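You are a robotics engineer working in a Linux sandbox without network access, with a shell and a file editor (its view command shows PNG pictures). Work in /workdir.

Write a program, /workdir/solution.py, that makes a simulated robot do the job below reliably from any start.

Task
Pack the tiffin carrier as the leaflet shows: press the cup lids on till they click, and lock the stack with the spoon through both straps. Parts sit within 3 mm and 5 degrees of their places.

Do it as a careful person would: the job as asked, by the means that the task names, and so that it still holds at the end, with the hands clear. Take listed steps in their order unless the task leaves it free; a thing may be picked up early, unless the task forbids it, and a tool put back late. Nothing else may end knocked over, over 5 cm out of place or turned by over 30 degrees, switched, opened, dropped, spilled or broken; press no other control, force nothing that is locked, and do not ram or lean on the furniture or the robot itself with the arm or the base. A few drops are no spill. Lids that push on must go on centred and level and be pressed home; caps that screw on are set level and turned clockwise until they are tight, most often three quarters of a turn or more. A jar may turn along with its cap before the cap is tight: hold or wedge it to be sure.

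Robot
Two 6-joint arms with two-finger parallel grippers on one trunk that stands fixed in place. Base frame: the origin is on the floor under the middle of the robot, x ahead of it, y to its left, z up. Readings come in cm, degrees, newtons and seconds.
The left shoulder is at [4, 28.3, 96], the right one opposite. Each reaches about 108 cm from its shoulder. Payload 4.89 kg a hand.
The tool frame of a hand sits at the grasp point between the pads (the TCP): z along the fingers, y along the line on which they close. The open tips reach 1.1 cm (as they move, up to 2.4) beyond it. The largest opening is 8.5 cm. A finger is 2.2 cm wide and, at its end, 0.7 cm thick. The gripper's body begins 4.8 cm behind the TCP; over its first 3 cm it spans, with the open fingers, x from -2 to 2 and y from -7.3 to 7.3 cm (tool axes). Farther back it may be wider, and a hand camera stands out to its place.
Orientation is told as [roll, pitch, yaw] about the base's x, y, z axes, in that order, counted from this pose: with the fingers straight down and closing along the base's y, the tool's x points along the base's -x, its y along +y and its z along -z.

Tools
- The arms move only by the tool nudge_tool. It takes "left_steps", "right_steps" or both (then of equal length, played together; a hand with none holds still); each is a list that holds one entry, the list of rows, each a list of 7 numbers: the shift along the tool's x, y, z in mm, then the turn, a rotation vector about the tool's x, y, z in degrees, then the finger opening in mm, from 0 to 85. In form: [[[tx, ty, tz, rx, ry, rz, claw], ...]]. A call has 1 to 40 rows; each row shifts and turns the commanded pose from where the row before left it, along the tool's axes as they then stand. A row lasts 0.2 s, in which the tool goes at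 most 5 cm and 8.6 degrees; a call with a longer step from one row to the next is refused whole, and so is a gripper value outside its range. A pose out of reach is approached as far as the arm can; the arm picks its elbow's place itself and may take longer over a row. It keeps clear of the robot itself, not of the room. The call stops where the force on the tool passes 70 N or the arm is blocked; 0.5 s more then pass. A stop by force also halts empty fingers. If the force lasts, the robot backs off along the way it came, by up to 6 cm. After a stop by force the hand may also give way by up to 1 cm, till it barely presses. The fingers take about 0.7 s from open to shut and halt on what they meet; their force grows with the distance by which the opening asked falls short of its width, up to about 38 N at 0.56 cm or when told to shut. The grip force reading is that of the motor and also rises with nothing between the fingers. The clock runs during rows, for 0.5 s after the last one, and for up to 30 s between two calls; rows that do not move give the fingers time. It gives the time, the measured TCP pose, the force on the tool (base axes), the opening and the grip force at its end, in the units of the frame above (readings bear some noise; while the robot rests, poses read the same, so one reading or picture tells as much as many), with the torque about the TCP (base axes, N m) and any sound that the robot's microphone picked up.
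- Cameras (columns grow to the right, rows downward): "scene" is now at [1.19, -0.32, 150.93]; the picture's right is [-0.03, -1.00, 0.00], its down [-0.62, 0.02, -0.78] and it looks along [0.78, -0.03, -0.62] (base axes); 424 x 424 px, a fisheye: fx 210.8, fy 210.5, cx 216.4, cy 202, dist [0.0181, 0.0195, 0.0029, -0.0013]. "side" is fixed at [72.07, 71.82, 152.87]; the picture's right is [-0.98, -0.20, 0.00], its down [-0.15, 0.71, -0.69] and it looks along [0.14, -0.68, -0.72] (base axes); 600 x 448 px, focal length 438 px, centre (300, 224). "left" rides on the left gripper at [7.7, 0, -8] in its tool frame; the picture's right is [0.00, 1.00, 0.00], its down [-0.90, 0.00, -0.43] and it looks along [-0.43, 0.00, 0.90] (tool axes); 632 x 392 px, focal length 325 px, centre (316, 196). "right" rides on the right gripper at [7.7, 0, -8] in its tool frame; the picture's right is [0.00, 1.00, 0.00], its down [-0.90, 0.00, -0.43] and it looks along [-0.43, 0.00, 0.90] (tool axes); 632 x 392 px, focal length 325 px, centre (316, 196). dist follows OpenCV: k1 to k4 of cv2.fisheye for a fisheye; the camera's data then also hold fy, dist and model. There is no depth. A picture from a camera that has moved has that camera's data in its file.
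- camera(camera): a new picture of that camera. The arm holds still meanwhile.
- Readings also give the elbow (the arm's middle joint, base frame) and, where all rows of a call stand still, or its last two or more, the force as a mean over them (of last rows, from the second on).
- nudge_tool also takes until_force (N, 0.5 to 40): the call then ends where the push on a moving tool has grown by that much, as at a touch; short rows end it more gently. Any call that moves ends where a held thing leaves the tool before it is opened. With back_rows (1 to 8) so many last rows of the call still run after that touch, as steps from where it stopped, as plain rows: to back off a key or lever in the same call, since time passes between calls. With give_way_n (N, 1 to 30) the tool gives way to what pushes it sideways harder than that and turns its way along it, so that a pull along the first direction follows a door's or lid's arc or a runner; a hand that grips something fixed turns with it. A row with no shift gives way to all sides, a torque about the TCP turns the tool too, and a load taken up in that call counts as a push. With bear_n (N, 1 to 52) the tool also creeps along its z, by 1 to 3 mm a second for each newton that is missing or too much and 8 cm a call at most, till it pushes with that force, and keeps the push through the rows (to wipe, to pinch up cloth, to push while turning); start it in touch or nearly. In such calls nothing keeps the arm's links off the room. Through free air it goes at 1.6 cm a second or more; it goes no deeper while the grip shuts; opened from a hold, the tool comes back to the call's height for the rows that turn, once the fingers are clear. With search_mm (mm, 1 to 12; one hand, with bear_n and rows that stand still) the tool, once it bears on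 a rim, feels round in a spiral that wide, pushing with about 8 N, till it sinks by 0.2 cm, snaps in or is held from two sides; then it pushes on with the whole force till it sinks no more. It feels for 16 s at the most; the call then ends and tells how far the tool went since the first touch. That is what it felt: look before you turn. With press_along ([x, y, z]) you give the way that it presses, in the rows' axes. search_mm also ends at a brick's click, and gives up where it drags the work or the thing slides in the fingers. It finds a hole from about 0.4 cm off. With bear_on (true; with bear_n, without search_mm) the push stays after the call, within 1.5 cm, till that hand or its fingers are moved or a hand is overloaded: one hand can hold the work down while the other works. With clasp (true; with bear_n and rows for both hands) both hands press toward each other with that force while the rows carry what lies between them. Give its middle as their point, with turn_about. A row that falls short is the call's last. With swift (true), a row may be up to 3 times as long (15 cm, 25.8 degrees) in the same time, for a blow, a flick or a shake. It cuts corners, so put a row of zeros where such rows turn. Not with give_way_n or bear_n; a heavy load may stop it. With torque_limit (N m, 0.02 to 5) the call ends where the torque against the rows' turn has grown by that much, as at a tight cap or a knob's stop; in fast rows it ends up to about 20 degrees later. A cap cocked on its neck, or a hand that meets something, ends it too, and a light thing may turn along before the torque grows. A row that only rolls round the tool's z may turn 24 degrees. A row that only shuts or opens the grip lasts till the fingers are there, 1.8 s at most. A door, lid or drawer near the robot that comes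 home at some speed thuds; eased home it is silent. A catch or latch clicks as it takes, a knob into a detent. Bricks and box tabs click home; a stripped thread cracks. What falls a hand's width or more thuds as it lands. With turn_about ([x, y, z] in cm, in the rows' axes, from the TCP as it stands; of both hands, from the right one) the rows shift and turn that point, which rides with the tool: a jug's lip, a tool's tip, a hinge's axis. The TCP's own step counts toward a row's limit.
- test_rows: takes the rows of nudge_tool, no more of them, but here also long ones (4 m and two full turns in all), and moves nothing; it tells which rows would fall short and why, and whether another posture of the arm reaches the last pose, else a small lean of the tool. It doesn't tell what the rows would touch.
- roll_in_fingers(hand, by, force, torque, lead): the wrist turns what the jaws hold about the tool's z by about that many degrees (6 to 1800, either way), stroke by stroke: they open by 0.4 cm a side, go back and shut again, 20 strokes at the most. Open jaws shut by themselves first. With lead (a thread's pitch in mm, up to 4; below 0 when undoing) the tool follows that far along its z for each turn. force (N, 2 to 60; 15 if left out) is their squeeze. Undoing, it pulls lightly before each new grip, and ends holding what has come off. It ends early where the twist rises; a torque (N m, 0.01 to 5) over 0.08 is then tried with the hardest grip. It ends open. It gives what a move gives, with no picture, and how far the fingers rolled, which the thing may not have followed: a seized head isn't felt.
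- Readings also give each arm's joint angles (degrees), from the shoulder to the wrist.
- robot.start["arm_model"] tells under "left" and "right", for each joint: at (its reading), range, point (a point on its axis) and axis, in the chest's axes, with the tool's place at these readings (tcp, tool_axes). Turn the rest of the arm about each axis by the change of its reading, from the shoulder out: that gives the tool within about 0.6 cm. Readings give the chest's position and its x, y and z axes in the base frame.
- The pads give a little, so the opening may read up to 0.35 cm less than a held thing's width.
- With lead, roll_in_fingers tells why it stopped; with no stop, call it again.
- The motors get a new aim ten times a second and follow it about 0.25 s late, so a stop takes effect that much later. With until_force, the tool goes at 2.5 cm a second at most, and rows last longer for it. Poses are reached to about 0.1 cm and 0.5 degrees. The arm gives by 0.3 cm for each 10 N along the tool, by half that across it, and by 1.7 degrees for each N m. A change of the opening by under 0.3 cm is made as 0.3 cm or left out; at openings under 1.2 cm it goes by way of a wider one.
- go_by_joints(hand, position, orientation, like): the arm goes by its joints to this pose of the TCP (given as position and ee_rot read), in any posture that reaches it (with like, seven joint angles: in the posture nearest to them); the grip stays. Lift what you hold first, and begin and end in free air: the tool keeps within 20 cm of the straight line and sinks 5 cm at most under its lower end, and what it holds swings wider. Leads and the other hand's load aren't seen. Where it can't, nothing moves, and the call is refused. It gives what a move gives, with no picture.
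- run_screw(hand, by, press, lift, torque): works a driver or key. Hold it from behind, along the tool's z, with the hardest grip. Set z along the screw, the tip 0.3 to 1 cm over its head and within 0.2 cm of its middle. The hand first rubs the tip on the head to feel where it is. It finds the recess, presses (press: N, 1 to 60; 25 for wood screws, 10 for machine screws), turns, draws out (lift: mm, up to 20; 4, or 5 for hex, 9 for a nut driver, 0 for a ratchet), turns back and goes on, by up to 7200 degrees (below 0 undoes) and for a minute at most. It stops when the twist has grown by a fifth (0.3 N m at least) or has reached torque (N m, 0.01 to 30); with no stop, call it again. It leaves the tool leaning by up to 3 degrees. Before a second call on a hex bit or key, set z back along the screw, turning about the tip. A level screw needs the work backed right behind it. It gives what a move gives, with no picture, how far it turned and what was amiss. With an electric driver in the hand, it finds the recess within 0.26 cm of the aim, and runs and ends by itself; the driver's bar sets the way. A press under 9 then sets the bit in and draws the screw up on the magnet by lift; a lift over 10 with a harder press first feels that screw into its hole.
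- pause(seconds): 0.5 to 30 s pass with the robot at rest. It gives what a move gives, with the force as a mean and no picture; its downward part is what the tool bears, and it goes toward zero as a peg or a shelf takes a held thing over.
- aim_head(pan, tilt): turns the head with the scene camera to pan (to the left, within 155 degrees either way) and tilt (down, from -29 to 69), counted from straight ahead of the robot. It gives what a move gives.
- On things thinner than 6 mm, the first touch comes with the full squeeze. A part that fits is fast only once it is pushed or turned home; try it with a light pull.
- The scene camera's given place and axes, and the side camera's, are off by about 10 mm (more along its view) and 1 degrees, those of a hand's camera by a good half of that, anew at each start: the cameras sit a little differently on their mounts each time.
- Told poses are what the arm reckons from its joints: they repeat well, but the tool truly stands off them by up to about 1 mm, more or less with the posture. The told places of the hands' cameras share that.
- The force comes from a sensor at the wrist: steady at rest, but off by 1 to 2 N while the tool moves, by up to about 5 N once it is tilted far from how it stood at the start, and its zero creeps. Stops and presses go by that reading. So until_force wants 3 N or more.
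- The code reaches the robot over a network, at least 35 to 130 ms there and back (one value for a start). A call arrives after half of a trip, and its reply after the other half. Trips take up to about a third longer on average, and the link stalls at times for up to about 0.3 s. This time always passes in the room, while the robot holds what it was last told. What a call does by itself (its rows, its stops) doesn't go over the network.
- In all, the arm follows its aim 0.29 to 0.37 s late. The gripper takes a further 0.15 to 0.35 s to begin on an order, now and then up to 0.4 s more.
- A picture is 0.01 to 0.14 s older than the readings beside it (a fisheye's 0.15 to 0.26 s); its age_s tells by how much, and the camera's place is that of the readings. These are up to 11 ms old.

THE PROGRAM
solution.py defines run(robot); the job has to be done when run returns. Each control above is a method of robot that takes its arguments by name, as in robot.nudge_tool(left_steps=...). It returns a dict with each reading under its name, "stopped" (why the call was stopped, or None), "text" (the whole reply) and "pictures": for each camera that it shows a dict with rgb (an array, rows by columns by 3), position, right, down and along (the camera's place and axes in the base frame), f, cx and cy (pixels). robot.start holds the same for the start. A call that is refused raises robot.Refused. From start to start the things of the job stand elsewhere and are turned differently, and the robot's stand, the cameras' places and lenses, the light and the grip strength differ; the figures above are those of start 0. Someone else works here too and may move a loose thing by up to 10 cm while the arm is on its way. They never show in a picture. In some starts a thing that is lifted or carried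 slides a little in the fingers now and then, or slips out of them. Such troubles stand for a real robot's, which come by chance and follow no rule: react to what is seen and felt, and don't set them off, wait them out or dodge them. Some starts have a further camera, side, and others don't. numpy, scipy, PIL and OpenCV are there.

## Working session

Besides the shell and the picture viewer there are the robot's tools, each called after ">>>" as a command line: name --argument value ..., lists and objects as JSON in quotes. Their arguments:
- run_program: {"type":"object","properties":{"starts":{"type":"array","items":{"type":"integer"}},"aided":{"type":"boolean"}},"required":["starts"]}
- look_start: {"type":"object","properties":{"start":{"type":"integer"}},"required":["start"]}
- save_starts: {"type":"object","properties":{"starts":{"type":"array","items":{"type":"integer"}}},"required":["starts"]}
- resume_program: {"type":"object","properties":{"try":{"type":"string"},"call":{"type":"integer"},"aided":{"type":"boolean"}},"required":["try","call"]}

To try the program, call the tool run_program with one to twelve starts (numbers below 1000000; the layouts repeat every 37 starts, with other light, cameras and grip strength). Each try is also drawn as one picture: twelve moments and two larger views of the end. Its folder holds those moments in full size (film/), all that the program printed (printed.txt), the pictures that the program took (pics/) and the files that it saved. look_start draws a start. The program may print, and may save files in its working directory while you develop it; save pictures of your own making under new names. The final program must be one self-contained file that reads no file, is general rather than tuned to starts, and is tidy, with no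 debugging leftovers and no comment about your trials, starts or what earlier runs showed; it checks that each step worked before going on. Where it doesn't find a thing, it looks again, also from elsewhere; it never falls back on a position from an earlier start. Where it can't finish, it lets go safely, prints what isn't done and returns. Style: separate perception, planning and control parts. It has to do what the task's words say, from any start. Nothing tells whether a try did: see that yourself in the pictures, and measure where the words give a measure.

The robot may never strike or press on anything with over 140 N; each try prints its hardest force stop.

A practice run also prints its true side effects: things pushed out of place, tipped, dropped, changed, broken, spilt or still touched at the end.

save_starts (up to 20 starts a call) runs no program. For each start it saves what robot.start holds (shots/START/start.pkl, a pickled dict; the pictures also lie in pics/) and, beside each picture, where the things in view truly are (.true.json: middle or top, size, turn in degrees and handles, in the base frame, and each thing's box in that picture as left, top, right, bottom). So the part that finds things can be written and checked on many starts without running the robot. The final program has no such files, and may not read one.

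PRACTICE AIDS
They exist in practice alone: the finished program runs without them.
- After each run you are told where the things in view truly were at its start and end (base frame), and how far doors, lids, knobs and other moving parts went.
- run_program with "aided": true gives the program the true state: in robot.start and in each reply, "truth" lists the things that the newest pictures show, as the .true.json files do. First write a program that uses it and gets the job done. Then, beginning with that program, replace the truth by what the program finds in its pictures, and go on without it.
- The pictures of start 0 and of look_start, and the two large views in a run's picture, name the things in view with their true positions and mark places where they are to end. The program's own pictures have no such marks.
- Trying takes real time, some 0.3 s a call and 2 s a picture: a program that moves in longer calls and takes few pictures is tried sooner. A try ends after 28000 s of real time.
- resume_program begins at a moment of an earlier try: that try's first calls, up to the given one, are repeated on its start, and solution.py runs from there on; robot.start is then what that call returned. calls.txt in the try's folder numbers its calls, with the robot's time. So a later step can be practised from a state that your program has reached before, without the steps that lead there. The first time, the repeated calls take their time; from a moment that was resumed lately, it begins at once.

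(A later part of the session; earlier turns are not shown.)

```bash
cd /workdir; cat src/p2_models.py
```

```text
# ======================================================================================
# Models: the parts and the robot
# ======================================================================================

TABLE_HEIGHT = 74.0
BOARD_SIZE, BOARD_THICKNESS, BOARD_SPACING = 31.0, 1.6, 61.0
BOWL, TIP = 8.55, -10.75  # along the spoon: the middle of its bowl, and the end of its stem
SKIN = 0.04  # solids are this much smaller when they hide things, so that their own edges show


@dataclass
class Ring:
    """A solid of revolution between two radii and two heights."""
    inner: float
    outer: float
    low: float
    high: float
    frame: np.ndarray = field(default_factory=pose)

    def hides(self, eye, points):
        start = apply(inverse(self.frame), eye)
        ray = (points - eye) @ self.frame[:3, :3]
        ends = (np.array([[self.low + SKIN], [self.high - SKIN]]) - start[2]) / (ray[:, 2] + 1e-9)
        enter, leave = np.maximum(ends.min(0), 0), np.minimum(ends.max(0), 1)
        nearest = np.clip(-(ray[:, :2] @ start[:2]) / (norm(ray[:, :2]) ** 2 + 1e-9), enter, leave)
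        radius = norm(start[:2] + np.array([nearest, enter, leave])[..., None] * ray[:, :2])
        outside_bore = radius[1:].max(0) > self.inner + SKIN
        return (enter < leave) & (radius[0] < self.outer - SKIN) & outside_bore

    def surface(self):
        rims = [(self.outer, z) for z in steps(self.low, self.high, 0.7)]
        rims += [(r, self.high) for r in steps(self.inner, self.outer, 0.7)[:-1]]
        circles = [r * heading(steps(0, 360, 25 / max(r, 0.3))) + z * UP for r, z in rims]
        return apply(self.frame, np.vstack(circles))

    def distance(self, points):
        local = apply(inverse(self.frame), points)
        radius, height = norm(local[:, :2]), local[:, 2]
        sideways = np.maximum(radius - self.outer, (self.inner or -np.inf) - radius)
        return signed_length(np.column_stack([sideways, np.maximum(self.low - height, height - self.high)]))


@dataclass
class Box:
    low: tuple
    high: tuple
    frame: np.ndarray = field(default_factory=pose)

    def hides(self, eye, points):
        start = apply(inverse(self.frame), eye)
        ray = (points - eye) @ self.frame[:3, :3]
        ends = (np.add([[self.low], [self.high]], [[[SKIN]], [[-SKIN]]]) - start) / (ray + 1e-9)
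        return np.maximum(ends.min(0).max(1), 0) < np.minimum(ends.max(0).min(1), 1)

    def surface(self):
        points = grid(*(steps(a, b, 0.7) for a, b in zip(self.low, self.high)))
        return apply(self.frame, points.reshape(-1, 3))

    def distance(self, points):
        local = apply(inverse(self.frame), points)
        return signed_length(np.maximum(self.low - local, local - self.high))


def signed_length(excess):
    """Distance from a box, given how far beyond its faces a point is; below 0 inside."""
    return norm(np.maximum(excess, 0)) + np.minimum(excess.max(-1), 0)


def steps(first, last, longest):
    return np.linspace(first, last, int(np.ceil(abs(last - first) / longest - 1e-9)) + 1)


# An edge is an array of samples: a point, the edge's direction there, and a radius. Where the
# radius isn't zero, the edge is the outline of a round body with the point on its axis.

def edge(points, directions, radius=0.0):
    directions = np.broadcast_to(unit(directions), points.shape)
    return np.column_stack([points, directions, np.full(len(points), radius)])


def circle(radius, height, count=None):
    count = count or int(16 + 7 * radius)
    angles = np.arange(count) * 360 / count
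    return edge(radius * heading(angles) + height * UP, heading(angles + 90))


def line(start, end, spacing=0.5, radius=0.0):
    start, run = np.array(start, float), np.subtract(end, start)
    count = max(1, round(norm(run) / spacing))
    return edge(start + np.outer((np.arange(count) + 0.5) / count, run), run, radius)


def polyline(corners, spacing=0.5):
    return np.vstack([line(a, b, spacing) for a, b in zip(corners, corners[1:])])


def rectangle(x0, x1, y0, y1, z, spacing=0.5):
    return polyline([(x0, y0, z), (x1, y0, z), (x1, y1, z), (x0, y1, z), (x0, y0, z)], spacing)


def outline(start, end, radius, spacing=0.5):
    return np.vstack([line(start, end, spacing, radius), line(end, start, spacing, radius)])


def bead(radius, height, thickness):
    """Both outlines of a rolled rim."""
    core = circle(radius, height)
    return np.vstack([edge(core[:, :3], sign * core[:, 3:6], thickness) for sign in (-1, 1)])


def moved(T, samples):
    return np.column_stack([apply(T, samples[:, :3]), samples[:, 3:6] @ T[:3, :3].T, samples[:, 6]])


class Shape:
    """A kind of part. Its origin lies under its middle, level with its foot."""

    def __init__(self, name, edges, solids, period=0, leans=(), hangs=(), rests=(0, BOARD_THICKNESS),
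                 patch=None, food=False, doubts=(), least_score=0.35, kind=None):
        self.name, self.edges, self.solids = name, np.vstack(edges), solids
        self.kind = kind or self  # the upright shape, if this is one that has fallen over
        self.period = period  # turn about z after which it looks the same; 0 if it is round
        self.leans = leans  # tilts at which it rests when it hangs over a board's edge
        self.hangs = hangs  # tilts about its x at which it rests in a tin when it is caught on the rim
        self.rests = rests  # heights over the table at which it may lie level
        self.patch, self.food = patch, food  # a circle on its top, and whether that shows food or steel
        self.doubts = doubts  # moves that hardly change how it looks from afar
        self.least_score = least_score  # that a find must have to be believed
        self.surface = np.vstack([solid.surface() for solid in solids])
        self.height = self.surface[:, 2].max()
        self.radius = norm(self.surface[:, :2]).max()
        self.size = np.hypot(self.radius, self.height / 2)


def tin_shape(name, height, floor):
    """An open tin with a rounded rim; floor is the radius and height of what is seen inside it."""
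    edges = [bead(5.96, height - 0.14, 0.15), circle(*floor), circle(6.08, 0.5),
             outline(0.5 * UP, (height - 0.3) * UP, 6.08)]
    solids = [Ring(5.8, 6.1, 0.5, height - 0.14), Ring(5.9, 6.02, 0.5, height), Ring(0, 5.8, 0, floor[1])]
    return Shape(name, edges, solids, leans=[15], patch=circle(3, floor[1]), food=floor[1] > 1, least_score=0.45)


def cup_shape():
    edges = [circle(2.35, 3), circle(2.04, 3), circle(2.35, 0), outline(0 * UP, 3 * UP, 2.35)]
    return Shape("cup", edges, [Ring(2.04, 2.35, 0, 3), Ring(0, 2.04, 0, 1.8)], leans=[25, 38],
                 patch=circle(0.8, 1.9), food=True, least_score=0.42)


def lid_shape():
    edges = [circle(2.46, 0.7), circle(0.48, 2.2, 12),
             outline(1.0 * UP, 2.0 * UP, 0.7, 0.3), circle(0.7, 1.95, 12)]
    solids = [Ring(0, 1.9, 0, 0.5), Ring(0, 2.45, 0.5, 0.72), Ring(0, 0.7, 0.72, 1.97),
              Ring(0, 0.5, 1.9, 2.2)]
    return Shape("lid", edges, solids, leans=[25, 38, 51], patch=circle(1.7, 0.75), least_score=0.39)


def divider_shape():
    edges, solids = [circle(0.6, 3.6, 12), outline(2 * UP, 3.6 * UP, 0.63, 0.4)], [Ring(0, 0.63, 0, 3.6)]
    for angle, y in itertools.product((90, 210, 330), (-0.12, 0.12)):
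        side = polyline([(0.7, y, 2), (5.65, y, 2), (5.65, y, 0), (0.7, y, 0)])
        edges.append(moved(turned(UP, angle), side))
    solids += [Box((0, -0.12, 0), (5.65, 0.12, 2), turned(UP, angle)) for angle in (90, 210, 330)]
    return Shape("divider", edges, solids, period=120, leans=[20], hangs=[-50, -40, 40, 50], least_score=0.4)


def dumpling_shape(name, middle, **options):
    """A ball with its middle at this height."""
    edges = [edge(np.tile(middle * UP, (40, 1)), heading(np.arange(40) * 9.0), 2.0)]
    solids = [Ring(0, radius, middle - half, middle + half)
              for radius, half in ((0.7, 1.8), (1.5, 1.15), (1.85, 0.5))]
    return Shape(name, edges, solids, patch=circle(0.7, middle + 1.8), food=True, **options)


def frame_shape():
    edges = [circle(6.27, 0.95), circle(5.82, 0.95), circle(6.25, 0)]
    solids = [Ring(0, 6.25, 0, 0.4), Ring(5.82, 6.25, 0, 0.95)]
    for sign in (-1, 1):
        for x in (6.25 * sign, 6.55 * sign):
            edges.append(polyline([(x, -1, 1), (x, -1, 17.9), (x, -0.55, 18.5), (x, 0.55, 18.5),
                                   (x, 1, 17.9), (x, 1, 1)], 0.7))
        solids.append(Box((6.4 * sign - 0.15, -1, 0), (6.4 * sign + 0.15, 1, 18.5)))
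    return Shape("frame", edges, solids, period=180, rests=[0],
                 doubts=[turned(UP, angle) for angle in range(0, 180, 4)], least_score=0.42)


def handle_shape():
    along_x = pose([0, 0, 4.7]) @ turned(Y, 90)
    edges = [rectangle(-7.4, 7.4, -1.7, 1.7, 0.3), outline((-3, 0, 4.7), (3, 0, 4.7), 0.8),
             *(rectangle(x - 0.22, x + 0.22, -1.15, 1.15, 0.3) for x in (-6.4, 6.4))]
    solids = [Box((-7.4, -1.7, 0), (7.4, 1.7, 0.3)), Ring(0, 0.8, -3, 3, along_x)]
    return Shape("handle", edges, solids, period=180, rests=(0, 1.6, 2.4), least_score=0.5)


def spoon_shape(name, least_score):
    angles = np.linspace(-150, 150, 24)
    rims = [edge(heading(angles) * half_axes + [BOWL, 0, 0.3], heading(angles + 90) * half_axes)
            for half_axes in ([2.2, 1.6, 0], [2.085, 1.485, 0])]
    stem = polyline([(6.4, -0.5, 0.3), (-9.55, -0.5, 0.3), (TIP, -0.15, 0.3), (TIP, 0.15, 0.3),
                     (-9.55, 0.5, 0.3), (6.4, 0.5, 0.3)])
    solids = [Box((TIP, -0.5, 0), (6.4, 0.5, 0.3)), Ring(0, 1.6, 0, 0.3, pose(BOWL * X))]
    return Shape(name, [stem, *rims], solids, period=360, rests=(0.3, 1.9, 2.8), least_score=least_score,
                 doubts=[level_pose(shift * X, yaw) for shift in steps(-6, 6, 0.5) for yaw in (0, 180)])


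def board_shape(depth, width):
    x, y = depth / 2, width / 2
    board = Shape("board", [rectangle(-x, x, -y, y, BOARD_THICKNESS, 1.0)],
                  [Box((-x, -y, 1.5), (x, y, BOARD_THICKNESS))], period=180, rests=[0], least_score=0.25)
    board.surface = np.vstack([rectangle(-x, x, -y, y, z, 0.7)[:, :3] for z in (0, BOARD_THICKNESS)])
    return board


def leaflet_shape():
    """A wall just in front of the leaflet, which leans back from behind the boards."""
    lean = turned(Y, 28)
    leaflet = Shape("leaflet", [np.zeros((0, 7))], [Box((0, -30, 0), (0.3, 30, 33), lean)])
    leaflet.surface = apply(lean, grid([0.0], steps(-30, 30, 1.5), steps(0, 33, 1.5)).reshape(-1, 3))
    return leaflet


def joined(name, base, top, seat, **options):
    """The shape of base with top fixed to it at the pose seat."""
    solids = [replace(solid, frame=seat @ solid.frame) for solid in top.solids]
    return Shape(name, [base.edges, moved(seat, top.edges)], [*base.solids, *solids], **options)


def resting(shape, T):
    """T, shifted so that the shape stands centred on the origin with its lowest point there."""
    points = apply(T, shape.surface)
    low, high = points.min(0), points.max(0)
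    return shifted(T, -np.append((low + high)[:2] / 2, low[2]))


def fallen(name, kind, tilt, edges, yaw=0, least_score=0.45, **options):
    """The shape of a part that has tipped over about y by this angle, and then shows these edges."""
    T = resting(kind, turned(Y, tilt) @ turned(UP, yaw))
    solids = [replace(solid, frame=T @ solid.frame) for solid in kind.solids]
    return Shape(name, [moved(T, np.vstack(edges))], solids, kind=kind, least_score=least_score, **options)


FRAME, CUP, LID, DIVIDER = frame_shape(), cup_shape(), lid_shape(), divider_shape()
DUMPLING, HANDLE = dumpling_shape("dumpling", 1.8), handle_shape()
SPOON, THREADED_SPOON = spoon_shape("spoon", 0.58), spoon_shape("threaded spoon", 0.45)
DEEP_TIN = tin_shape("deep tin", 6.0, (5.7, 0.45))
BREAD_TIN = tin_shape("flatbread tin", 3.6, (5.56, 1.1))
COVER = tin_shape("cover", 2.0, (5.7, 0.45))
LID_SEAT = pose(2.55 * UP)
CLOSED_CUP = joined("closed cup", CUP, LID, LID_SEAT)
CUP_EDGES = [circle(2.35, 3), circle(2.04, 3), circle(2.04, 1.8), circle(2.35, 0.2), circle(2.15, 0),
             outline(0.2 * UP, 3 * UP, 2.35)]
LYING_CUP = fallen("lying cup", CUP, 90, CUP_EDGES, period=360)
UPTURNED_CUP = fallen("upturned cup", CUP, 180, CUP_EDGES, leans=[25], patch=circle(0.8, 3.1))
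UPTURNED_LID = fallen("upturned lid", LID, 180, [circle(2.46, 0.5), circle(1.8, 0), LID.edges],
                      leans=[20, 37, 55], patch=circle(1.0, 2.3), least_score=0.53)
HANDLE_EDGES = [
    *(polyline([(-7.4, -1.7, z), (-7.4, 1.7, z), (7.4, 1.7, z), (7.4, -1.7, z)]) for z in (-0.05, 0.42)),
    *(outline((4.55 * x, 1.32 * y, 0.5), (4.07 * x, 1.16 * y, 4.0), 0.18) for x in (-1, 1) for y in (-1, 1)),
    outline((-3, 0, 4.7), (3, 0, 4.7), 0.75)]
LYING_HANDLE = fallen("lying handle", HANDLE, 94, HANDLE_EDGES, yaw=90, period=360, leans=[30])
FALLEN = [LYING_CUP, UPTURNED_CUP, UPTURNED_LID, LYING_HANDLE]
# A dumpling that has rolled rests at one of these tilts, which only shows in its outline from close by:
# that lies this far from its middle, at each 15 degrees from its flat bottom to its top.
ROLLED = {tilt: dumpling_shape("rolled dumpling", 1.95, kind=DUMPLING) for tilt in (38, 74, 104, 141)}
DUMPLING_PROFILE = [1.9, 2.05, 2.1, 2.11, 2.09, 2.04, 2.0, 1.98, 2.0, 2.0, 1.99, 1.95, 1.9]
BOARDS, LEAFLET = (board_shape(32.4, 30), board_shape(30, 30)), leaflet_shape()


@dataclass(eq=False)
class Part:
    shape: Shape
    pose: np.ndarray
    score: float = 0.0  # how well the pictures bore this pose out, from 0 to 1
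    redness: float = 0.0  # of a cup's relish
    examined: bool = False  # whether a dumpling has been seen from close by

    @property
    def place(self):
        return place_of(self.pose)

    @property
    def middle(self):
        return apply(self.pose, self.shape.height / 2 * UP)

    @property
    def surface(self):
        return apply(self.pose, self.shape.surface)

    def hides(self, eye, points):
        back = inverse(self.pose)
        eye, points = apply(back, eye), apply(back, points)
        return np.any([solid.hides(eye, points) for solid in self.shape.solids], axis=0)


# The robot. MOUNT is the pose of a hand's camera in the tool frame.

ARM_BASE = {"left": np.array([6.0, 42.0, 96.0]), "right": np.array([6.0, -42.0, 96.0])}
MOUNT = pose([7.7, 0, -8]) @ turned(Y, -25.486) @ turned(UP, 90)
WIDE_OPEN = 8.5
SHORTEST_REACH, LONGEST_REACH, WIDEST_ROLL, WRIST_RADIUS = 24.0, 79.3, 168, 7.0


def fingertip(width):
    """How far the fingertips reach beyond the TCP at this opening."""
    return np.sqrt(5.75 ** 2 - (width / 2 - 0.57) ** 2) - 3.3


def finger_ends(width):
    """Points just inside the ends of both fingers."""
    middle = width / 2 + 0.36
    return grid(steps(-0.9, 0.9, 0.45), [-middle, middle], [fingertip(width) - 0.15]).reshape(-1, 3)


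def finger_boxes(width):
    """Boxes round the finger on the +y side: half its size in x, then its span in y and z."""
    inner, tip, share = width / 2, fingertip(width), width / WIDE_OPEN
    knee_y, knee_z = 6.3 + share, -6.35 - 2.4 * share
    boxes = [(half, inner, inner + thickness, tip - far, tip - near) for half, thickness, near, far in (
        (1.1, 0.73, 0, 3.8), (0.7, 1.28, 0.65, 4.6), (1.25, 1.05, 3.82, 5.8), (1.25, 1.33, 4.1, 5.8),
        (1.2, 2.85, 4.4, 5.8), (1.2, 3.1, 4.7, 5.8))]
    boxes += [(1.6, 0, max(inner + 0.9, 1.6), -8.5, tip - 5.7), (1.95, 0, max(inner, 2.0), -8.5, -5.2)]
    for k in range(3):
        boxes.append((1.25 + 0.05 * k, 0, np.interp(k + 1, (0, 3), (inner + 3.1, knee_y)),
                      knee_z - 1.2, np.interp(k, (0, 3), (tip - 4.9, knee_z + 0.9))))
    return [((-x, y0, z0), (x, y1, z1)) for x, y0, y1, z0, z1 in boxes]


@functools.cache
def hand_boxes(width):
    """Low and high corners of boxes round the +y half of the hand, with its camera and wrist."""
    body = [((-3, 0, -10), (3, 3.8, -5.2)), ((-3.8, 0, -22), (3.8, 2.2, -9)),
            ((-2.2, 0, -22), (2.2, 3.8, -9)), ((-3.1, 0, -22), (3.1, 3.1, -9)),
            ((6.6, 0, -12), (9.5, 1.5, -8.8)), ((3, 0, -13.2), (7, 1, -10.5)),
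            ((-5.5, 0, -12.5), (-3, 1.65, -8.6))]
    return np.moveaxis(np.array(finger_boxes(width) + body, float), 1, 0)


@functools.cache
def hand_corners(width):
    half = np.vstack([grid(*zip(low, high)).reshape(-1, 3) for low, high in zip(*hand_boxes(width))])
    return np.vstack([half, half * [1, -1, 1]])


@dataclass
class Posture:
    reach: float  # from the shoulder to the forearm's end
    roll: float  # of the last joint
    swing: float  # of the first joint
    wrist: np.ndarray  # middles of balls that enclose the wrist and the forearm's end

    @property
    def strain(self):
        """By how much the arm is beyond its limits; below zero while it is within them."""
        return max(SHORTEST_REACH - self.reach, self.reach - LONGEST_REACH, abs(self.roll) - WIDEST_ROLL)


def posture(side, tool):
    """How the arm stands, elbow up, with its tool at this pose."""
    offset = 13.4 if side == "right" else -13.4
    wrist = place_of(tool) - 24.2 * tool[:3, 2]
    outward = wrist - ARM_BASE[side]
    swing = bearing(outward) - np.degrees(np.arcsin(np.clip(offset / norm(outward[:2]), -1, 1)))
    across = heading(swing + 90)
    link = unit(np.cross(tool[:3, 2], across))
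    forearm_end = wrist - 10 * link - offset * across
    roll = np.degrees(np.arctan2(tool[:3, 1] @ link, -tool[:3, 0] @ link))
    balls = np.array([wrist, wrist - 10 * link, forearm_end])
    return Posture(norm(forearm_end - ARM_BASE[side]), roll, swing, balls)


def pad_edges(width):
    """The edges of the pads that the hand's camera sees, and a step to the bright side of each."""
    face, tip = width / 2, fingertip(width)
    near, far, root = face + 0.15, face + 0.68, tip - 3.79
    edges = [(line((1.1, near, root), (1.1, near, tip - 0.5), 0.2), Y),
             (line((1.1, far, root), (1.1, far, tip - 1.3), 0.2), -Y),
             (line((1.1, near + 0.1, root), (1.1, far - 0.1, root), 0.04), UP),
             (line((-1.1, face, root), (-1.1, face, tip - 0.5), 0.2), -X),
             (line((-0.6, face, tip), (0.6, face, tip), 0.08), UP)]
    samples = np.vstack([samples for samples, _ in edges])
    brighter = np.vstack([np.tile(0.1 * way, (len(samples), 1)) for samples, way in edges])
    mirror = np.diag([1.0, -1.0, 1.0, 1.0])
    return np.vstack([samples, moved(mirror, samples)]), np.vstack([brighter, apply(mirror, brighter)])
```

```bash
cd /workdir; cat src/p3_perception.py
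```

```text
# ======================================================================================
# Perception
# ======================================================================================

def told_pose(picture):
    axes = np.array([picture[key] for key in ("right", "down", "along")]).T
    return pose(picture["position"], Rotation.from_matrix(axes).as_matrix())


class Lens:
    """Where a hand's camera sits on the hand."""

    def __init__(self):
        self.told_mount, self.count = MOUNT, 0  # as the robot tells it, averaged over the pictures
        self.correction = np.eye(4)  # from MOUNT to where it truly is

    def note(self, picture, tool):
        self.count += 1
        self.told_mount = between(self.told_mount, inverse(tool) @ told_pose(picture), 1 / self.count)


class View:
    """A picture of a hand's camera, with its edges."""

    def __init__(self, picture, lens, width):
        self.told, self.lens, self.width = told_pose(picture), lens, width
        self.held = None  # the part between the fingers, which hides what is behind it
        self.rgb = np.float32(picture["rgb"])
        self.focal = picture["f"]
        self.centre = np.array([picture["cx"], picture["cy"]]) - 0.5
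        self.gradient = gradient_tensor(self.rgb)
        self.mask_fingers()

    @property
    def tool(self):
        return self.told @ inverse(self.lens.told_mount)

    @property
    def camera(self):
        return self.tool @ MOUNT @ self.lens.correction

    def cast(self):
        """The colour that grey has in this picture, as the fingers show it."""
        fingers = self.rgb[cv2.dilate(self.free, np.ones((25, 25), np.uint8)) == 0] + 4
        return np.median(fingers / fingers[:, 1:2], axis=0)

    def pixels(self, local):
        return self.centre + self.focal * local[..., :2] / np.maximum(local[..., 2:], 0.5)

    def project(self, points):
        return self.pixels(apply(inverse(self.camera), points))

    def mask_fingers(self):
        free = np.ones(self.rgb.shape[:2], np.uint8)
        for (low, high), sign in itertools.product(finger_boxes(self.width), (-1, 1)):
            corners = np.maximum(grid(*zip(low, high)).reshape(-1, 3), [-9, self.width / 2, -9]) * [1, sign, 1]
            hull = cv2.convexHull(np.int32(self.project(apply(self.tool, corners))))
            cv2.fillConvexPoly(free, hull, 0)
        self.free = cv2.erode(free, np.ones((7, 7), np.uint8), borderValue=0)

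    def shows(self, points, blockers=()):
        """Which of the points are in the picture, with nothing in front of them."""
        local = apply(inverse(self.camera), points)
        seen = (local[:, 2] > 2) & (sample(self.free, self.pixels(local)[None], cv2.INTER_NEAREST)[0] > 0)
        eye = place_of(self.camera)
        sight = unit(points.mean(0) - eye)
        spread = norm(points - points.mean(0)).max()
        for part in blockers:
            if norm(np.cross(part.middle - eye, sight)) < part.shape.size + spread:
                seen &= ~part.hides(eye, points)
        return seen


def sample(image, pixels, interpolation=cv2.INTER_LINEAR):
    return cv2.remap(image, np.float32(pixels), None, interpolation)


def gradient_tensor(rgb):
    """Squared colour gradient (xx, xy, yy), scaled so that 1 is a faint but real edge."""
    smooth = cv2.GaussianBlur(np.sqrt(rgb + 10), (0, 0), 0.8)
    gx, gy = (cv2.Scharr(smooth, cv2.CV_32F, *order) / 32 for order in ((1, 0), (0, 1)))
    tensor = np.stack([(gx * gx).sum(2), (gx * gy).sum(2), (gy * gy).sum(2)], -1)
    grain = np.median(tensor[::3, ::3, 0] + tensor[::3, ::3, 2])
    return tensor / np.float32(6 * grain + (0.008 * smooth.mean()) ** 2)


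def edge_points(samples, eye):
    """Where the samples of an edge are when they are seen from the eye."""
    points, directions, radii = samples[:, :3], samples[:, 3:6], samples[:, 6:]
    towards = eye - points
    towards = towards - directions * (towards * directions).sum(1, keepdims=True)
    sine = np.minimum(radii / (norm(towards)[:, None] + 1e-9), 0.99)
    towards = unit(towards)
    return points + radii * (sine * towards + np.sqrt(1 - sine ** 2) * np.cross(directions, towards))


@dataclass
class Matches:
    """Edge samples, each with the edge in the picture that lies nearest to it."""
    points: np.ndarray
    slopes: np.ndarray  # pixels across the edge for each cm that the point moves
    offsets: np.ndarray  # pixels to the picture's edge
    weights: np.ndarray
    quality: np.ndarray

    def jacobian(self, T):
        """How the offsets shrink with a shift along and a turn about the axes of T."""
        slopes = self.slopes @ T[:3, :3]
        return np.hstack([slopes, np.radians(np.cross(apply(inverse(T), self.points), slopes))])


def match_edges(view, samples, slack):
    """Search across each sample, about as far as slack (cm), for an edge that runs its way."""
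    camera = view.camera
    points = edge_points(samples, place_of(camera))
    local = apply(inverse(camera), points)
    scale = view.focal / np.maximum(local[:, 2], 2)
    normals = unit(np.cross(local, samples[:, 3:6] @ camera[:3, :3])[:, :2])
    spread = np.maximum(slack * scale, 1.0)[:, None]
    reach = int(min(2.5 * spread.max(), 45)) + 2
    across = np.arange(-reach, reach + 1.0)
    tensor = sample(view.gradient, view.pixels(local)[:, None] + across[:, None] * normals[:, None])
    nx, ny = normals[:, :1], normals[:, 1:]
    energy = nx * nx * tensor[..., 0] + 2 * nx * ny * tensor[..., 1] + ny * ny * tensor[..., 2]
    strength = np.sqrt(np.maximum(energy, 0))
    before, here, after = strength[:, :-2], strength[:, 1:-1], strength[:, 2:]
    parallel = np.clip(4 * (energy / (tensor[..., 0] + tensor[..., 2] + 1e-6))[:, 1:-1] - 2.8, 0, 1)
    evidence = (here >= before) * (here > after) * parallel * here ** 2 / (here ** 2 + 1)
    offsets = across[1:-1] + np.clip((after - before) / (4 * here - 2 * before - 2 * after + 1e-6), -1, 1)
    weights = evidence * np.exp(-0.5 * (offsets / spread) ** 2)
    offsets = (weights * offsets).sum(1) / (weights.sum(1) + 1e-9)
    quality = weights.max(1)
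    depthwise = -(normals * local[:, :2]).sum(1) / np.maximum(local[:, 2], 2)
    slopes = scale[:, None] * np.column_stack([normals, depthwise]) @ camera[:3, :3].T
    return Matches(points, slopes, offsets, quality / (4 * spread[:, 0] ** 2), quality)


def visible_samples(part, view, others=()):
    """Which samples of a part's edges the view shows."""
    samples = moved(part.pose, part.shape.edges)
    eye = place_of(view.camera)
    points = edge_points(samples, eye)
    end_on = norm(np.cross(unit(points - eye), samples[:, 3:6])) < 0.25
    return view.shows(points, [part, *others, *filter(None, [view.held])]) & ~end_on


def leeway(shape, across=2.0, height=2.0, tilt=20.0, yaw=20.0):
    """How far a fit may stray from its first guess, along and about the part's own axes."""
    roll = 0.01 if shape in (THREADED_SPOON, LYING_CUP) else tilt
    return np.array([across, across, height, roll, tilt, yaw if shape.period else 0.01])


def fit(part, views, freedom, others=(), slack=0.4, pivot=np.eye(4)):
    """The part at the pose near its present one that best suits the edges in the views.

    The freedom counts along and about the axes of pivot, a pose in the part's own frame.
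    """
    part = replace(part)
    guess, stiffness = part.pose @ pivot, np.diag(np.asarray(freedom, float) ** -2)
    schedule = np.geomspace(slack, 0.06, 4 + int(2 * np.log2(slack / 0.06)))
    for round_, spread in enumerate(schedule):
        if round_ in (0, len(schedule) // 2):
            seen = [(view, visible_samples(part, view, others)) for view in views]
            seen = [(view, chosen) for view, chosen in seen if chosen.sum() >= 8]
        samples, here = moved(part.pose, part.shape.edges), part.pose @ pivot
        matches = [match_edges(view, samples[chosen], spread) for view, chosen in seen]
        normal, pull = stiffness.copy(), stiffness @ step_of(inverse(here) @ guess)
        for match in matches:
            J = match.jacobian(here)
            weighted = J.T * match.weights * max(1.0, spread / 0.1) ** 2
            normal += weighted @ J
            pull += weighted @ match.offsets
        part.pose = nudged(here, np.linalg.solve(normal, pull)) @ inverse(pivot)
    count = sum(len(match.quality) for match in matches)
    part.score = sum(match.quality.sum() for match in matches) / (count + 10)
    return part


def distance_between(a, b):
    """The farthest that a point of one pose of a part is from the same point of another."""
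    return norm(a.surface - b.surface).max()


def settled(part, heights):
    """The part laid level at one of these heights, if it lies nearly so; else None."""
    levels = [replace(part, pose=shifted(aligned(part.pose, UP), (z - part.place[2]) * UP)) for z in heights]
    tolerance = 0.8 if part.shape.kind is DUMPLING else 0.45  # its soft outline tells its height less well
    return next((level for level in levels if distance_between(level, part) < tolerance), None)


def seen_in_hand(held, view):
    """The held part as the view shows it. It may have swung between the pads, or slid down."""
    pads = pose((fingertip(view.width) - 0.5) * UP)

    def tried(freedom, swing=0.0, slide=0.0):
        in_tool = pads @ pose(slide * UP) @ turned(Y, swing) @ inverse(pads) @ held.pose
        return fit(replace(held, pose=view.tool @ in_tool), [view], freedom,
                   slack=0.3, pivot=inverse(in_tool) @ pads)

    def loosely(swing, slide):
        return tried([0.4, 0.1, 0.6 if slide else 0.001, 2.0, 5.0, 3.0], swing, slide)

    unmoved = replace(held, pose=view.tool @ held.pose)
    if held.shape.kind is DUMPLING:  # too round to be measured from one side; the score tells whether it is there
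        return replace(unmoved, score=max(loosely(0, slide).score for slide in (0, 0.5)))
    slim = held.shape is SPOON  # so that a small swing or slide can't be told from none
    slides = (0,) if slim else (0, 0.5, 1.0)
    steady = tried([0.3, 0.1, 0.001, 0.01, 0.01, 3.0])
    slid = max((loosely(0, slide) for slide in slides), key=lambda part: part.score)
    if slid.score < 0.45:
        others = [loosely(swing, slide) for slide in slides for swing in range(-30, 31, 6)]
        slid = max([slid, *others], key=lambda part: part.score + 0.1 * (part is slid))
    if distance_between(slid, steady) > (1.1 if slim else 0.3) and slid.score > max(steady.score + 0.08, 0.4):
        return slid
    return steady if steady.score > 0.3 else unmoved


def roll_of(dumpling, views):
    """The tilt that best explains a dumpling's outline in the views, and the bearing toward which it leans."""
    rolls = [(0, 0), *itertools.product(ROLLED, range(0, 360, 5))]
    bottoms = np.array([apply(turned(UP, way) @ turned(Y, tilt), -UP) for tilt, way in rolls])
    errors = np.zeros(len(rolls))
    for view in views:
        match = match_edges(view, moved(dumpling.pose, dumpling.shape.edges), 0.1)
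        outward, weights = unit(match.points - dumpling.middle), np.sqrt(match.quality)[:, None]
        seen = 2.0 + match.offsets / (match.slopes * outward).sum(1)
        latitudes = np.degrees(np.arccos(np.clip(outward @ bottoms.T, -1, 1)))
        misses = weights * (seen[:, None] - np.interp(latitudes, steps(0, 180, 15), DUMPLING_PROFILE))
        shifts = np.linalg.lstsq(weights * outward, misses, rcond=None)[0]
        errors += np.minimum(abs(misses - weights * outward @ shifts), 0.06).sum(0)
    errors[0] *= 0.9  # in doubt it stands upright
    return rolls[errors.argmin()]


def pad_matches(view, slack):
    return match_edges(view, moved(view.tool, pad_edges(view.width)[0]), slack)


def calibrate_by_pads(views):
    """Find the camera's place on the hand from the pads, which stand still in all its views."""
    brightness = np.mean([np.log(view.rgb.sum(2) + 10) for view in views], axis=0)
    samples, brighter = (array[::3] for array in pad_edges(views[0].width))
    sides = [apply(inverse(MOUNT), samples[:, :3] + sign * brighter) for sign in (1, -1)]
    shifts = grid(*[steps(-2.0, 2.0, 0.08)] * 2, steps(-4.0, 4.0, 0.1)).reshape(-1, 3)
    contrast = []
    for some in np.array_split(shifts, 16):
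        light, dark = (sample(brightness, views[0].pixels(side - some[:, None])) for side in sides)
        contrast.append((np.clip(light - dark, -0.4, 0.4) * (np.minimum(light, dark) > 0)).mean(1))
    views[0].lens.correction = pose(shifts[np.concatenate(contrast).argmax()])
    calibrate(views, [], slack=0.12)


def calibrate_by_board(views, board):
    """Swing the lens round the pads till the views agree best on the edges in the board's plane."""
    def agreement(correction):
        lens.correction = correction
        seen = np.array([sample(image, view.project(cells)) for image, view in zip(edges, views)])
        return (seen.sum(0) ** 2 - (seen ** 2).sum(0)).mean()

    lens, cells = views[0].lens, apply(board.pose, grid(*[steps(-19, 19, 0.35)] * 2, [BOARD_THICKNESS])[:, :, 0])
    strengths = [view.free * np.minimum(view.gradient[..., 0] + view.gradient[..., 2], 6) for view in views]
    edges = [cv2.GaussianBlur(image, (0, 0), 1.5) - cv2.GaussianBlur(image, (0, 0), 6) for image in strengths]
    pads = pose(apply(inverse(MOUNT @ lens.correction), np.zeros(3)))
    swings = grid(*[steps(-2.4, 2.4, 0.3)] * 2, [0]).reshape(-1, 3)
    corrections = [lens.correction @ pads @ pose(axes=rotation(swing)) @ inverse(pads) for swing in swings]
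    lens.correction = max(corrections, key=agreement)


def calibrate(views, parts, slack=0.5):
    """Adjust the lens of the views till they agree on the pads and on the parts."""
    lens = views[0].lens
    stiffness = np.diag(np.repeat([1.0, 0.7 if parts else 0.01], 3) ** -2)
    for spread in np.geomspace(slack, 0.06, 9):
        parts = [fit(part, views, leeway(part.shape), slack=spread) for part in parts]
        normal, pull = stiffness.copy(), stiffness @ step_of(lens.correction)
        for view in views:
            match = pad_matches(view, min(spread, 0.1))
            J = match.jacobian(view.camera)
            weighted = J.T * match.quality / (2 * len(views))
            normal += weighted @ J
            pull += weighted @ match.offsets
        for part in parts:
            joint, joint_pull = np.diag([*np.zeros(6), *leeway(part.shape) ** -2]), np.zeros(12)
            for view in views:
                chosen = visible_samples(part, view)
                if chosen.sum() >= 8:
                    match = match_edges(view, moved(part.pose, part.shape.edges[chosen]), spread)
                    J = np.hstack([match.jacobian(view.camera), match.jacobian(part.pose)])
                    joint += J.T * match.weights @ J
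                    joint_pull += J.T * match.weights @ match.offsets
            coupling = joint[:6, 6:] @ np.linalg.inv(joint[6:, 6:])
            normal += joint[:6, :6] - coupling @ joint[6:, :6]
            pull += joint_pull[:6] - coupling @ joint_pull[6:]
        lens.correction = nudged(lens.correction, -np.linalg.solve(normal, pull))
        for view in views:
            view.mask_fingers()


class EdgeVolume:
    """The edges of several views, traced back into a block of space over the table."""

    CELL = 0.3

    def __init__(self, views, centre, half_size, height):
        self.count = int(half_size / self.CELL)
        self.origin = centre @ pose([-self.count * self.CELL, -self.count * self.CELL, 0])
        side, levels = 2 * self.count + 1, int(height / self.CELL) + 2
        total = np.zeros((levels, side, side, 7), np.float32)
        for view in views:
            forms = self.edge_forms(view, 0.25 * view.focal / norm(place_of(view.camera) - place_of(centre)))
            to_camera = inverse(view.camera) @ self.origin
            pinhole = np.array([[view.focal, 0, view.centre[0]], [0, view.focal, view.centre[1]], [0, 0, 1]])
            for level in range(levels):
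                cells = np.column_stack([to_camera[:3, 1] * self.CELL, to_camera[:3, 0] * self.CELL,
                                         apply(to_camera, level * self.CELL * UP)])
                total[level] += cv2.warpPerspective(forms, pinhole @ cells, (side, side),
                                                    flags=cv2.INTER_NEAREST | cv2.WARP_INVERSE_MAP)
        forms = total[..., :6] / np.maximum(total[..., 6:], min(3, len(views)))
        self.forms = np.ascontiguousarray(np.moveaxis(forms, -1, 1))

    def edge_forms(self, view, blur):
        """For each pixel, a quadratic form that is high for a direction along the edge seen there."""
        xx, xy, yy = np.moveaxis(view.gradient, -1, 0)
        energy, angle = np.hypot(xx - yy, 2 * xy), np.arctan2(2 * xy, xx - yy) / 2
        size = 100 * np.sqrt(np.minimum(energy, 9e4))
        thin = cv2.Canny(np.int16(size * np.cos(angle)), np.int16(size * np.sin(angle)), 40, 40, L2gradient=True)
        v, u = np.nonzero(thin * view.free)
        rays = np.column_stack([(np.column_stack([u, v]) - view.centre) / view.focal, np.ones(len(u))])
        across = unit(np.cross(rays, heading(np.degrees(angle[v, u]) + 90)))
        along = unit(np.cross(across, rays))
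        axes = view.camera[:3, :3].T @ self.origin[:3, :3]
        strength = 2.5 * blur * energy[v, u] / (energy[v, u] + 1)
        forms = np.zeros((*thin.shape, 7), np.float32)
        forms[v, u, :6] = strength[:, None] * (self.products(along @ axes) - self.products(across @ axes))
        forms = cv2.GaussianBlur(forms, (0, 0), blur)
        forms[..., 6] = view.free
        return forms

    @staticmethod
    def products(v):
        return v[:, [0, 1, 2, 0, 0, 1]] * v[:, [0, 1, 2, 1, 2, 2]] * [1, 1, 1, 2 ** 0.5, 2 ** 0.5, 2 ** 0.5]

    def sweep(self, shape, stance):
        """How well the shape's top edges match at each cell, if it stands like this over the cell.

        A round shape has to match in all directions, so that straight edges don't pass for it.
        """
        samples, eye = moved(stance, shape.edges), 1000 * UP
        points = edge_points(samples, eye)
        cells = np.round(points / self.CELL).astype(int)
        usable = ~Part(shape, stance).hides(eye, points) & (abs(samples[:, 5]) < 0.8)
        chosen = np.nonzero(usable & (cells[:, 2] >= 0) & (cells[:, 2] < len(self.forms)))[0]
        chosen = chosen[::len(chosen) // 40 + 1]
        ways = np.degrees(np.arctan2(samples[chosen, 4], samples[chosen, 3])) % 180
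        groups = [chosen] if shape.period else [chosen[ways // 60 == k] for k in range(3)]
        scores = [self.mean_form(cells[group], samples[group, 3:6]) for group in groups if len(group)]
        return np.min(scores, axis=0)

    def mean_form(self, offsets, directions):
        """For each cell of the floor, how well edges at these offsets from it run in these directions."""
        side = 2 * self.count + 1
        score = np.zeros((side, side), np.float32)
        for (i, j, level), factors in zip(offsets, self.products(directions)):
            target = score[max(0, -i):side - max(0, i), max(0, -j):side - max(0, j)]
            for form, factor in zip(self.forms[level], np.float32(factors)):
                if abs(factor) > 0.1:
                    target += factor * form[max(0, i):side + min(0, i), max(0, j):side + min(0, j)]
        return score / len(offsets)

    def guesses(self, shape, stances, count, known):
        """The most likely poses of the shape, each at a different spot and none on the core of a known part."""
        scores = np.array([self.sweep(shape, stance) for stance in stances])
        best, found = scores.max(0), []
        for part in known:
            plan = apply(inverse(self.origin) @ part.pose, 0.6 * part.shape.surface)[:, 1::-1] / self.CELL
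            cv2.fillConvexPoly(best, cv2.convexHull(np.int32(plan)), -1.0)
        for _ in range(count):
            i, j = np.unravel_index(best.argmax(), best.shape)
            T = shifted(stances[scores[:, i, j].argmax()], self.CELL * np.array([i, j, 0]))
            for doubt in (np.eye(4), *shape.doubts):
                cell = np.int32(place_of(T @ doubt)[1::-1] / self.CELL + 0.5)
                cv2.circle(best, cell, int(1.2 / self.CELL), -1.0, -1)
            found.append(self.origin @ T)
        return found


def stances_of(shape):
    """The ways in which the shape may lie level, hang over a board's edge, and be caught on a tin's rim."""
    def grounded(T):
        return shifted(T, -apply(T, shape.surface)[:, 2].min() * UP)

    yaws = np.arange(0, shape.period, 50 / shape.radius) if shape.period else [0]
    return ([level_pose(height * UP, yaw) for height in shape.rests for yaw in yaws],
            [grounded(turned(heading(way), lean) @ turned(UP, yaw))
             for lean in shape.leans for way in range(0, 360, 45) for yaw in yaws],
            [grounded(turned(UP, yaw) @ turned(X, tilt)) for tilt in shape.hangs for yaw in range(0, 360, 9)])


def overlap(a, b):
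    """The share of the smaller part's plan that the other part covers."""
    plans = [set(map(tuple, np.round(part.surface[:, :2]))) for part in (a, b)]
    return len(plans[0] & plans[1]) / min(map(len, plans))


def patch_colour(part, views):
    """The colour of the part's top, or None if no view shows it."""
    def colours_in(view):
        return (sample(view.rgb, view.project(points)[None])[0, view.shows(points, [part])] + 4) / view.cast

    points = apply(part.pose, part.shape.patch[:, :3])
    colours = np.vstack([colours_in(view) for view in views])
    return np.median(colours, axis=0) if len(colours) else None


def looks_right(part, views):
    """Food must be coloured and steel must be grey."""
    if part.shape.patch is None:
        return True
    colour = patch_colour(part, views)
    if colour is None:
        return False
    return (np.log(colour.max() / colour.min()) > 0.36) == part.shape.food


def refined(shape, guess, views, known):
    """The part that a rough guess leads to."""
    def support(T):
        return sum(match_edges(view, moved(T, shape.edges), 0.3).quality.sum() for view in views)

    part = Part(shape, guess)
    if shape.doubts:
        part = fit(part, views, leeway(shape, tilt=0.01), known, slack=0.5)
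        part.pose = max((part.pose @ doubt for doubt in shape.doubts), key=support)
    ways_round = [part.pose @ turned(UP, yaw) for yaw in ((0, 180) if shape is LYING_CUP else (0,))]
    return max((fit(Part(shape, T), views, leeway(shape), known, slack=0.5) for T in ways_round),
               key=lambda part: part.score)


def could_rest(part, floor, props, tolerance):
    """Whether the part stands on the floor or a board, and has one of the props to lean on if it leans."""
    lowest, tilt = part.surface[:, 2].min() - floor, tilt_of(part.pose)
    propped = any(norm(prop.surface - part.middle).min() < part.shape.size + 3 for prop in props)
    steepest = max([0, *part.shape.leans, *part.shape.hangs]) * propped + 20
    return min(abs(lowest - np.array([0, *part.shape.rests]))) < tolerance and tilt < steepest


def find_parts(wanted, views, centre, half_size, known=(), props=(), tolerance=0.5, height=9, in_tin=False):
    """Look for the wanted shapes within half_size of centre, a pose on the table top.

    The plain cases are taken first. What is missing then is sought in the space that is left,
    also fallen over, or leaning on a known part or one of the props.
    """
    volume = EdgeVolume(views, centre, half_size, height)
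    found, missing = [], list(wanted)
    for thorough in (False, True):
        candidates = []
        for shape in [*dict.fromkeys(missing), *(shape for shape in FALLEN if thorough and shape.kind in missing)]:
            count = missing.count(shape) + (7 if thorough else 3)
            least = shape.least_score if thorough else max(shape.least_score, 0.55)
            for stances in filter(None, stances_of(shape)[:1 + thorough * (1 + in_tin)]):
                for guess in volume.guesses(shape, stances, count, [*known, *found]):
                    part = refined(shape, guess, views, [*known, *found])
                    stable = could_rest(part, place_of(centre)[2], [*props, *known, *found], tolerance)
                    if part.score > least and stable and looks_right(part, views):
                        candidates.append(part)
        for part in sorted(candidates, key=lambda part: (part.shape is DUMPLING, -part.score)):
            allowed = 0.6 if thorough and part.score > 0.6 else 0.3  # a clear find may lie partly on another
            if part.shape.kind in missing and all(overlap(part, other) < allowed for other in [*known, *found]):
                found.append(part)
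                missing.remove(part.shape.kind)
    for cup in (part for part in found if part.shape is CUP):
        red, green, _ = patch_colour(cup, views)
        cup.redness = np.log(red / green)
    return found


def colours_at(picture, points):
    """What any camera's picture shows at these points, and whether they are in the picture."""
    local = apply(inverse(told_pose(picture)), points)
    if "dist" in picture:
        radius = norm(local[..., :2]) + 1e-9
        angle = np.arctan2(radius, local[..., 2])
        scale = angle * np.polyval([*picture["dist"][::-1], 1], angle ** 2) / radius
    else:
        scale = 1 / np.maximum(local[..., 2], 1e-3)
    focal = np.array([picture["f"], picture.get("fy", picture["f"])])
    pixels = focal * scale[..., None] * local[..., :2] + [picture["cx"] - 0.5, picture["cy"] - 0.5]
    inside = (pixels >= 0) & (pixels < np.array(picture["rgb"].shape[1::-1]) - 1)
    return sample(np.float32(picture["rgb"]), pixels), inside.all(-1) & (local[..., 2] > 0)


def warmth_at(pictures, points):
    """From -1 for blue to 1 for the colour of wood."""
    total, count = 0.0, 0.0
    for picture in pictures:
        rgb, seen = colours_at(picture, points)
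        total += seen * np.clip(2 * np.log((rgb[..., 0] + 8) / (rgb[..., 2] + 8)), -1, 1)
        count += seen
    return np.float32(total / np.maximum(count, 1))


def best_match(pictures, poses, span, pattern):
    """The score and the pose, within span of one of the poses, at which a warmth pattern fits best."""
    spans = [np.arange(-span - size // 2, span + size // 2 + 1) for size in pattern.shape]
    cells, results = grid(*spans, [0])[:, :, 0], []
    for T in poses:
        scores = cv2.matchTemplate(warmth_at(pictures, apply(T, cells)), np.float32(pattern), cv2.TM_CCORR)
        i, j = np.unravel_index(scores.argmax(), scores.shape)
        results.append((scores.max() / abs(pattern).sum(), T @ pose([i - span, j - span, 0])))
    return max(results, key=lambda result: result[0])


def find_boards(pictures):
    """The two wooden boards, right one first, as parts with a score."""
    x, y = np.moveaxis(abs(grid(np.arange(-19, 20), np.arange(-54, 55))), -1, 0)
    pair = np.where(np.maximum(x, abs(y - BOARD_SPACING / 2)) <= BOARD_SIZE / 2, 1.0, -1.0)
    single = np.where(np.maximum(x, y) <= BOARD_SIZE / 2, 0.6, -1.0)[:, 35:-35]
    ahead = pose([80, 0, TABLE_HEIGHT + BOARD_THICKNESS])
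    _, middle = best_match(pictures, [turned(UP, yaw) @ ahead for yaw in range(-90, 91, 3)], 45, pair)
    boards = []
    for shape, offset in zip(BOARDS, (-BOARD_SPACING / 2, BOARD_SPACING / 2)):
        poses = [middle @ level_pose(offset * Y, yaw) for yaw in range(-12, 13)]
        score, top = best_match(pictures, poses, 7, single)
        boards.append(Part(shape, shifted(top, -BOARD_THICKNESS * UP), score))
    return boards
```

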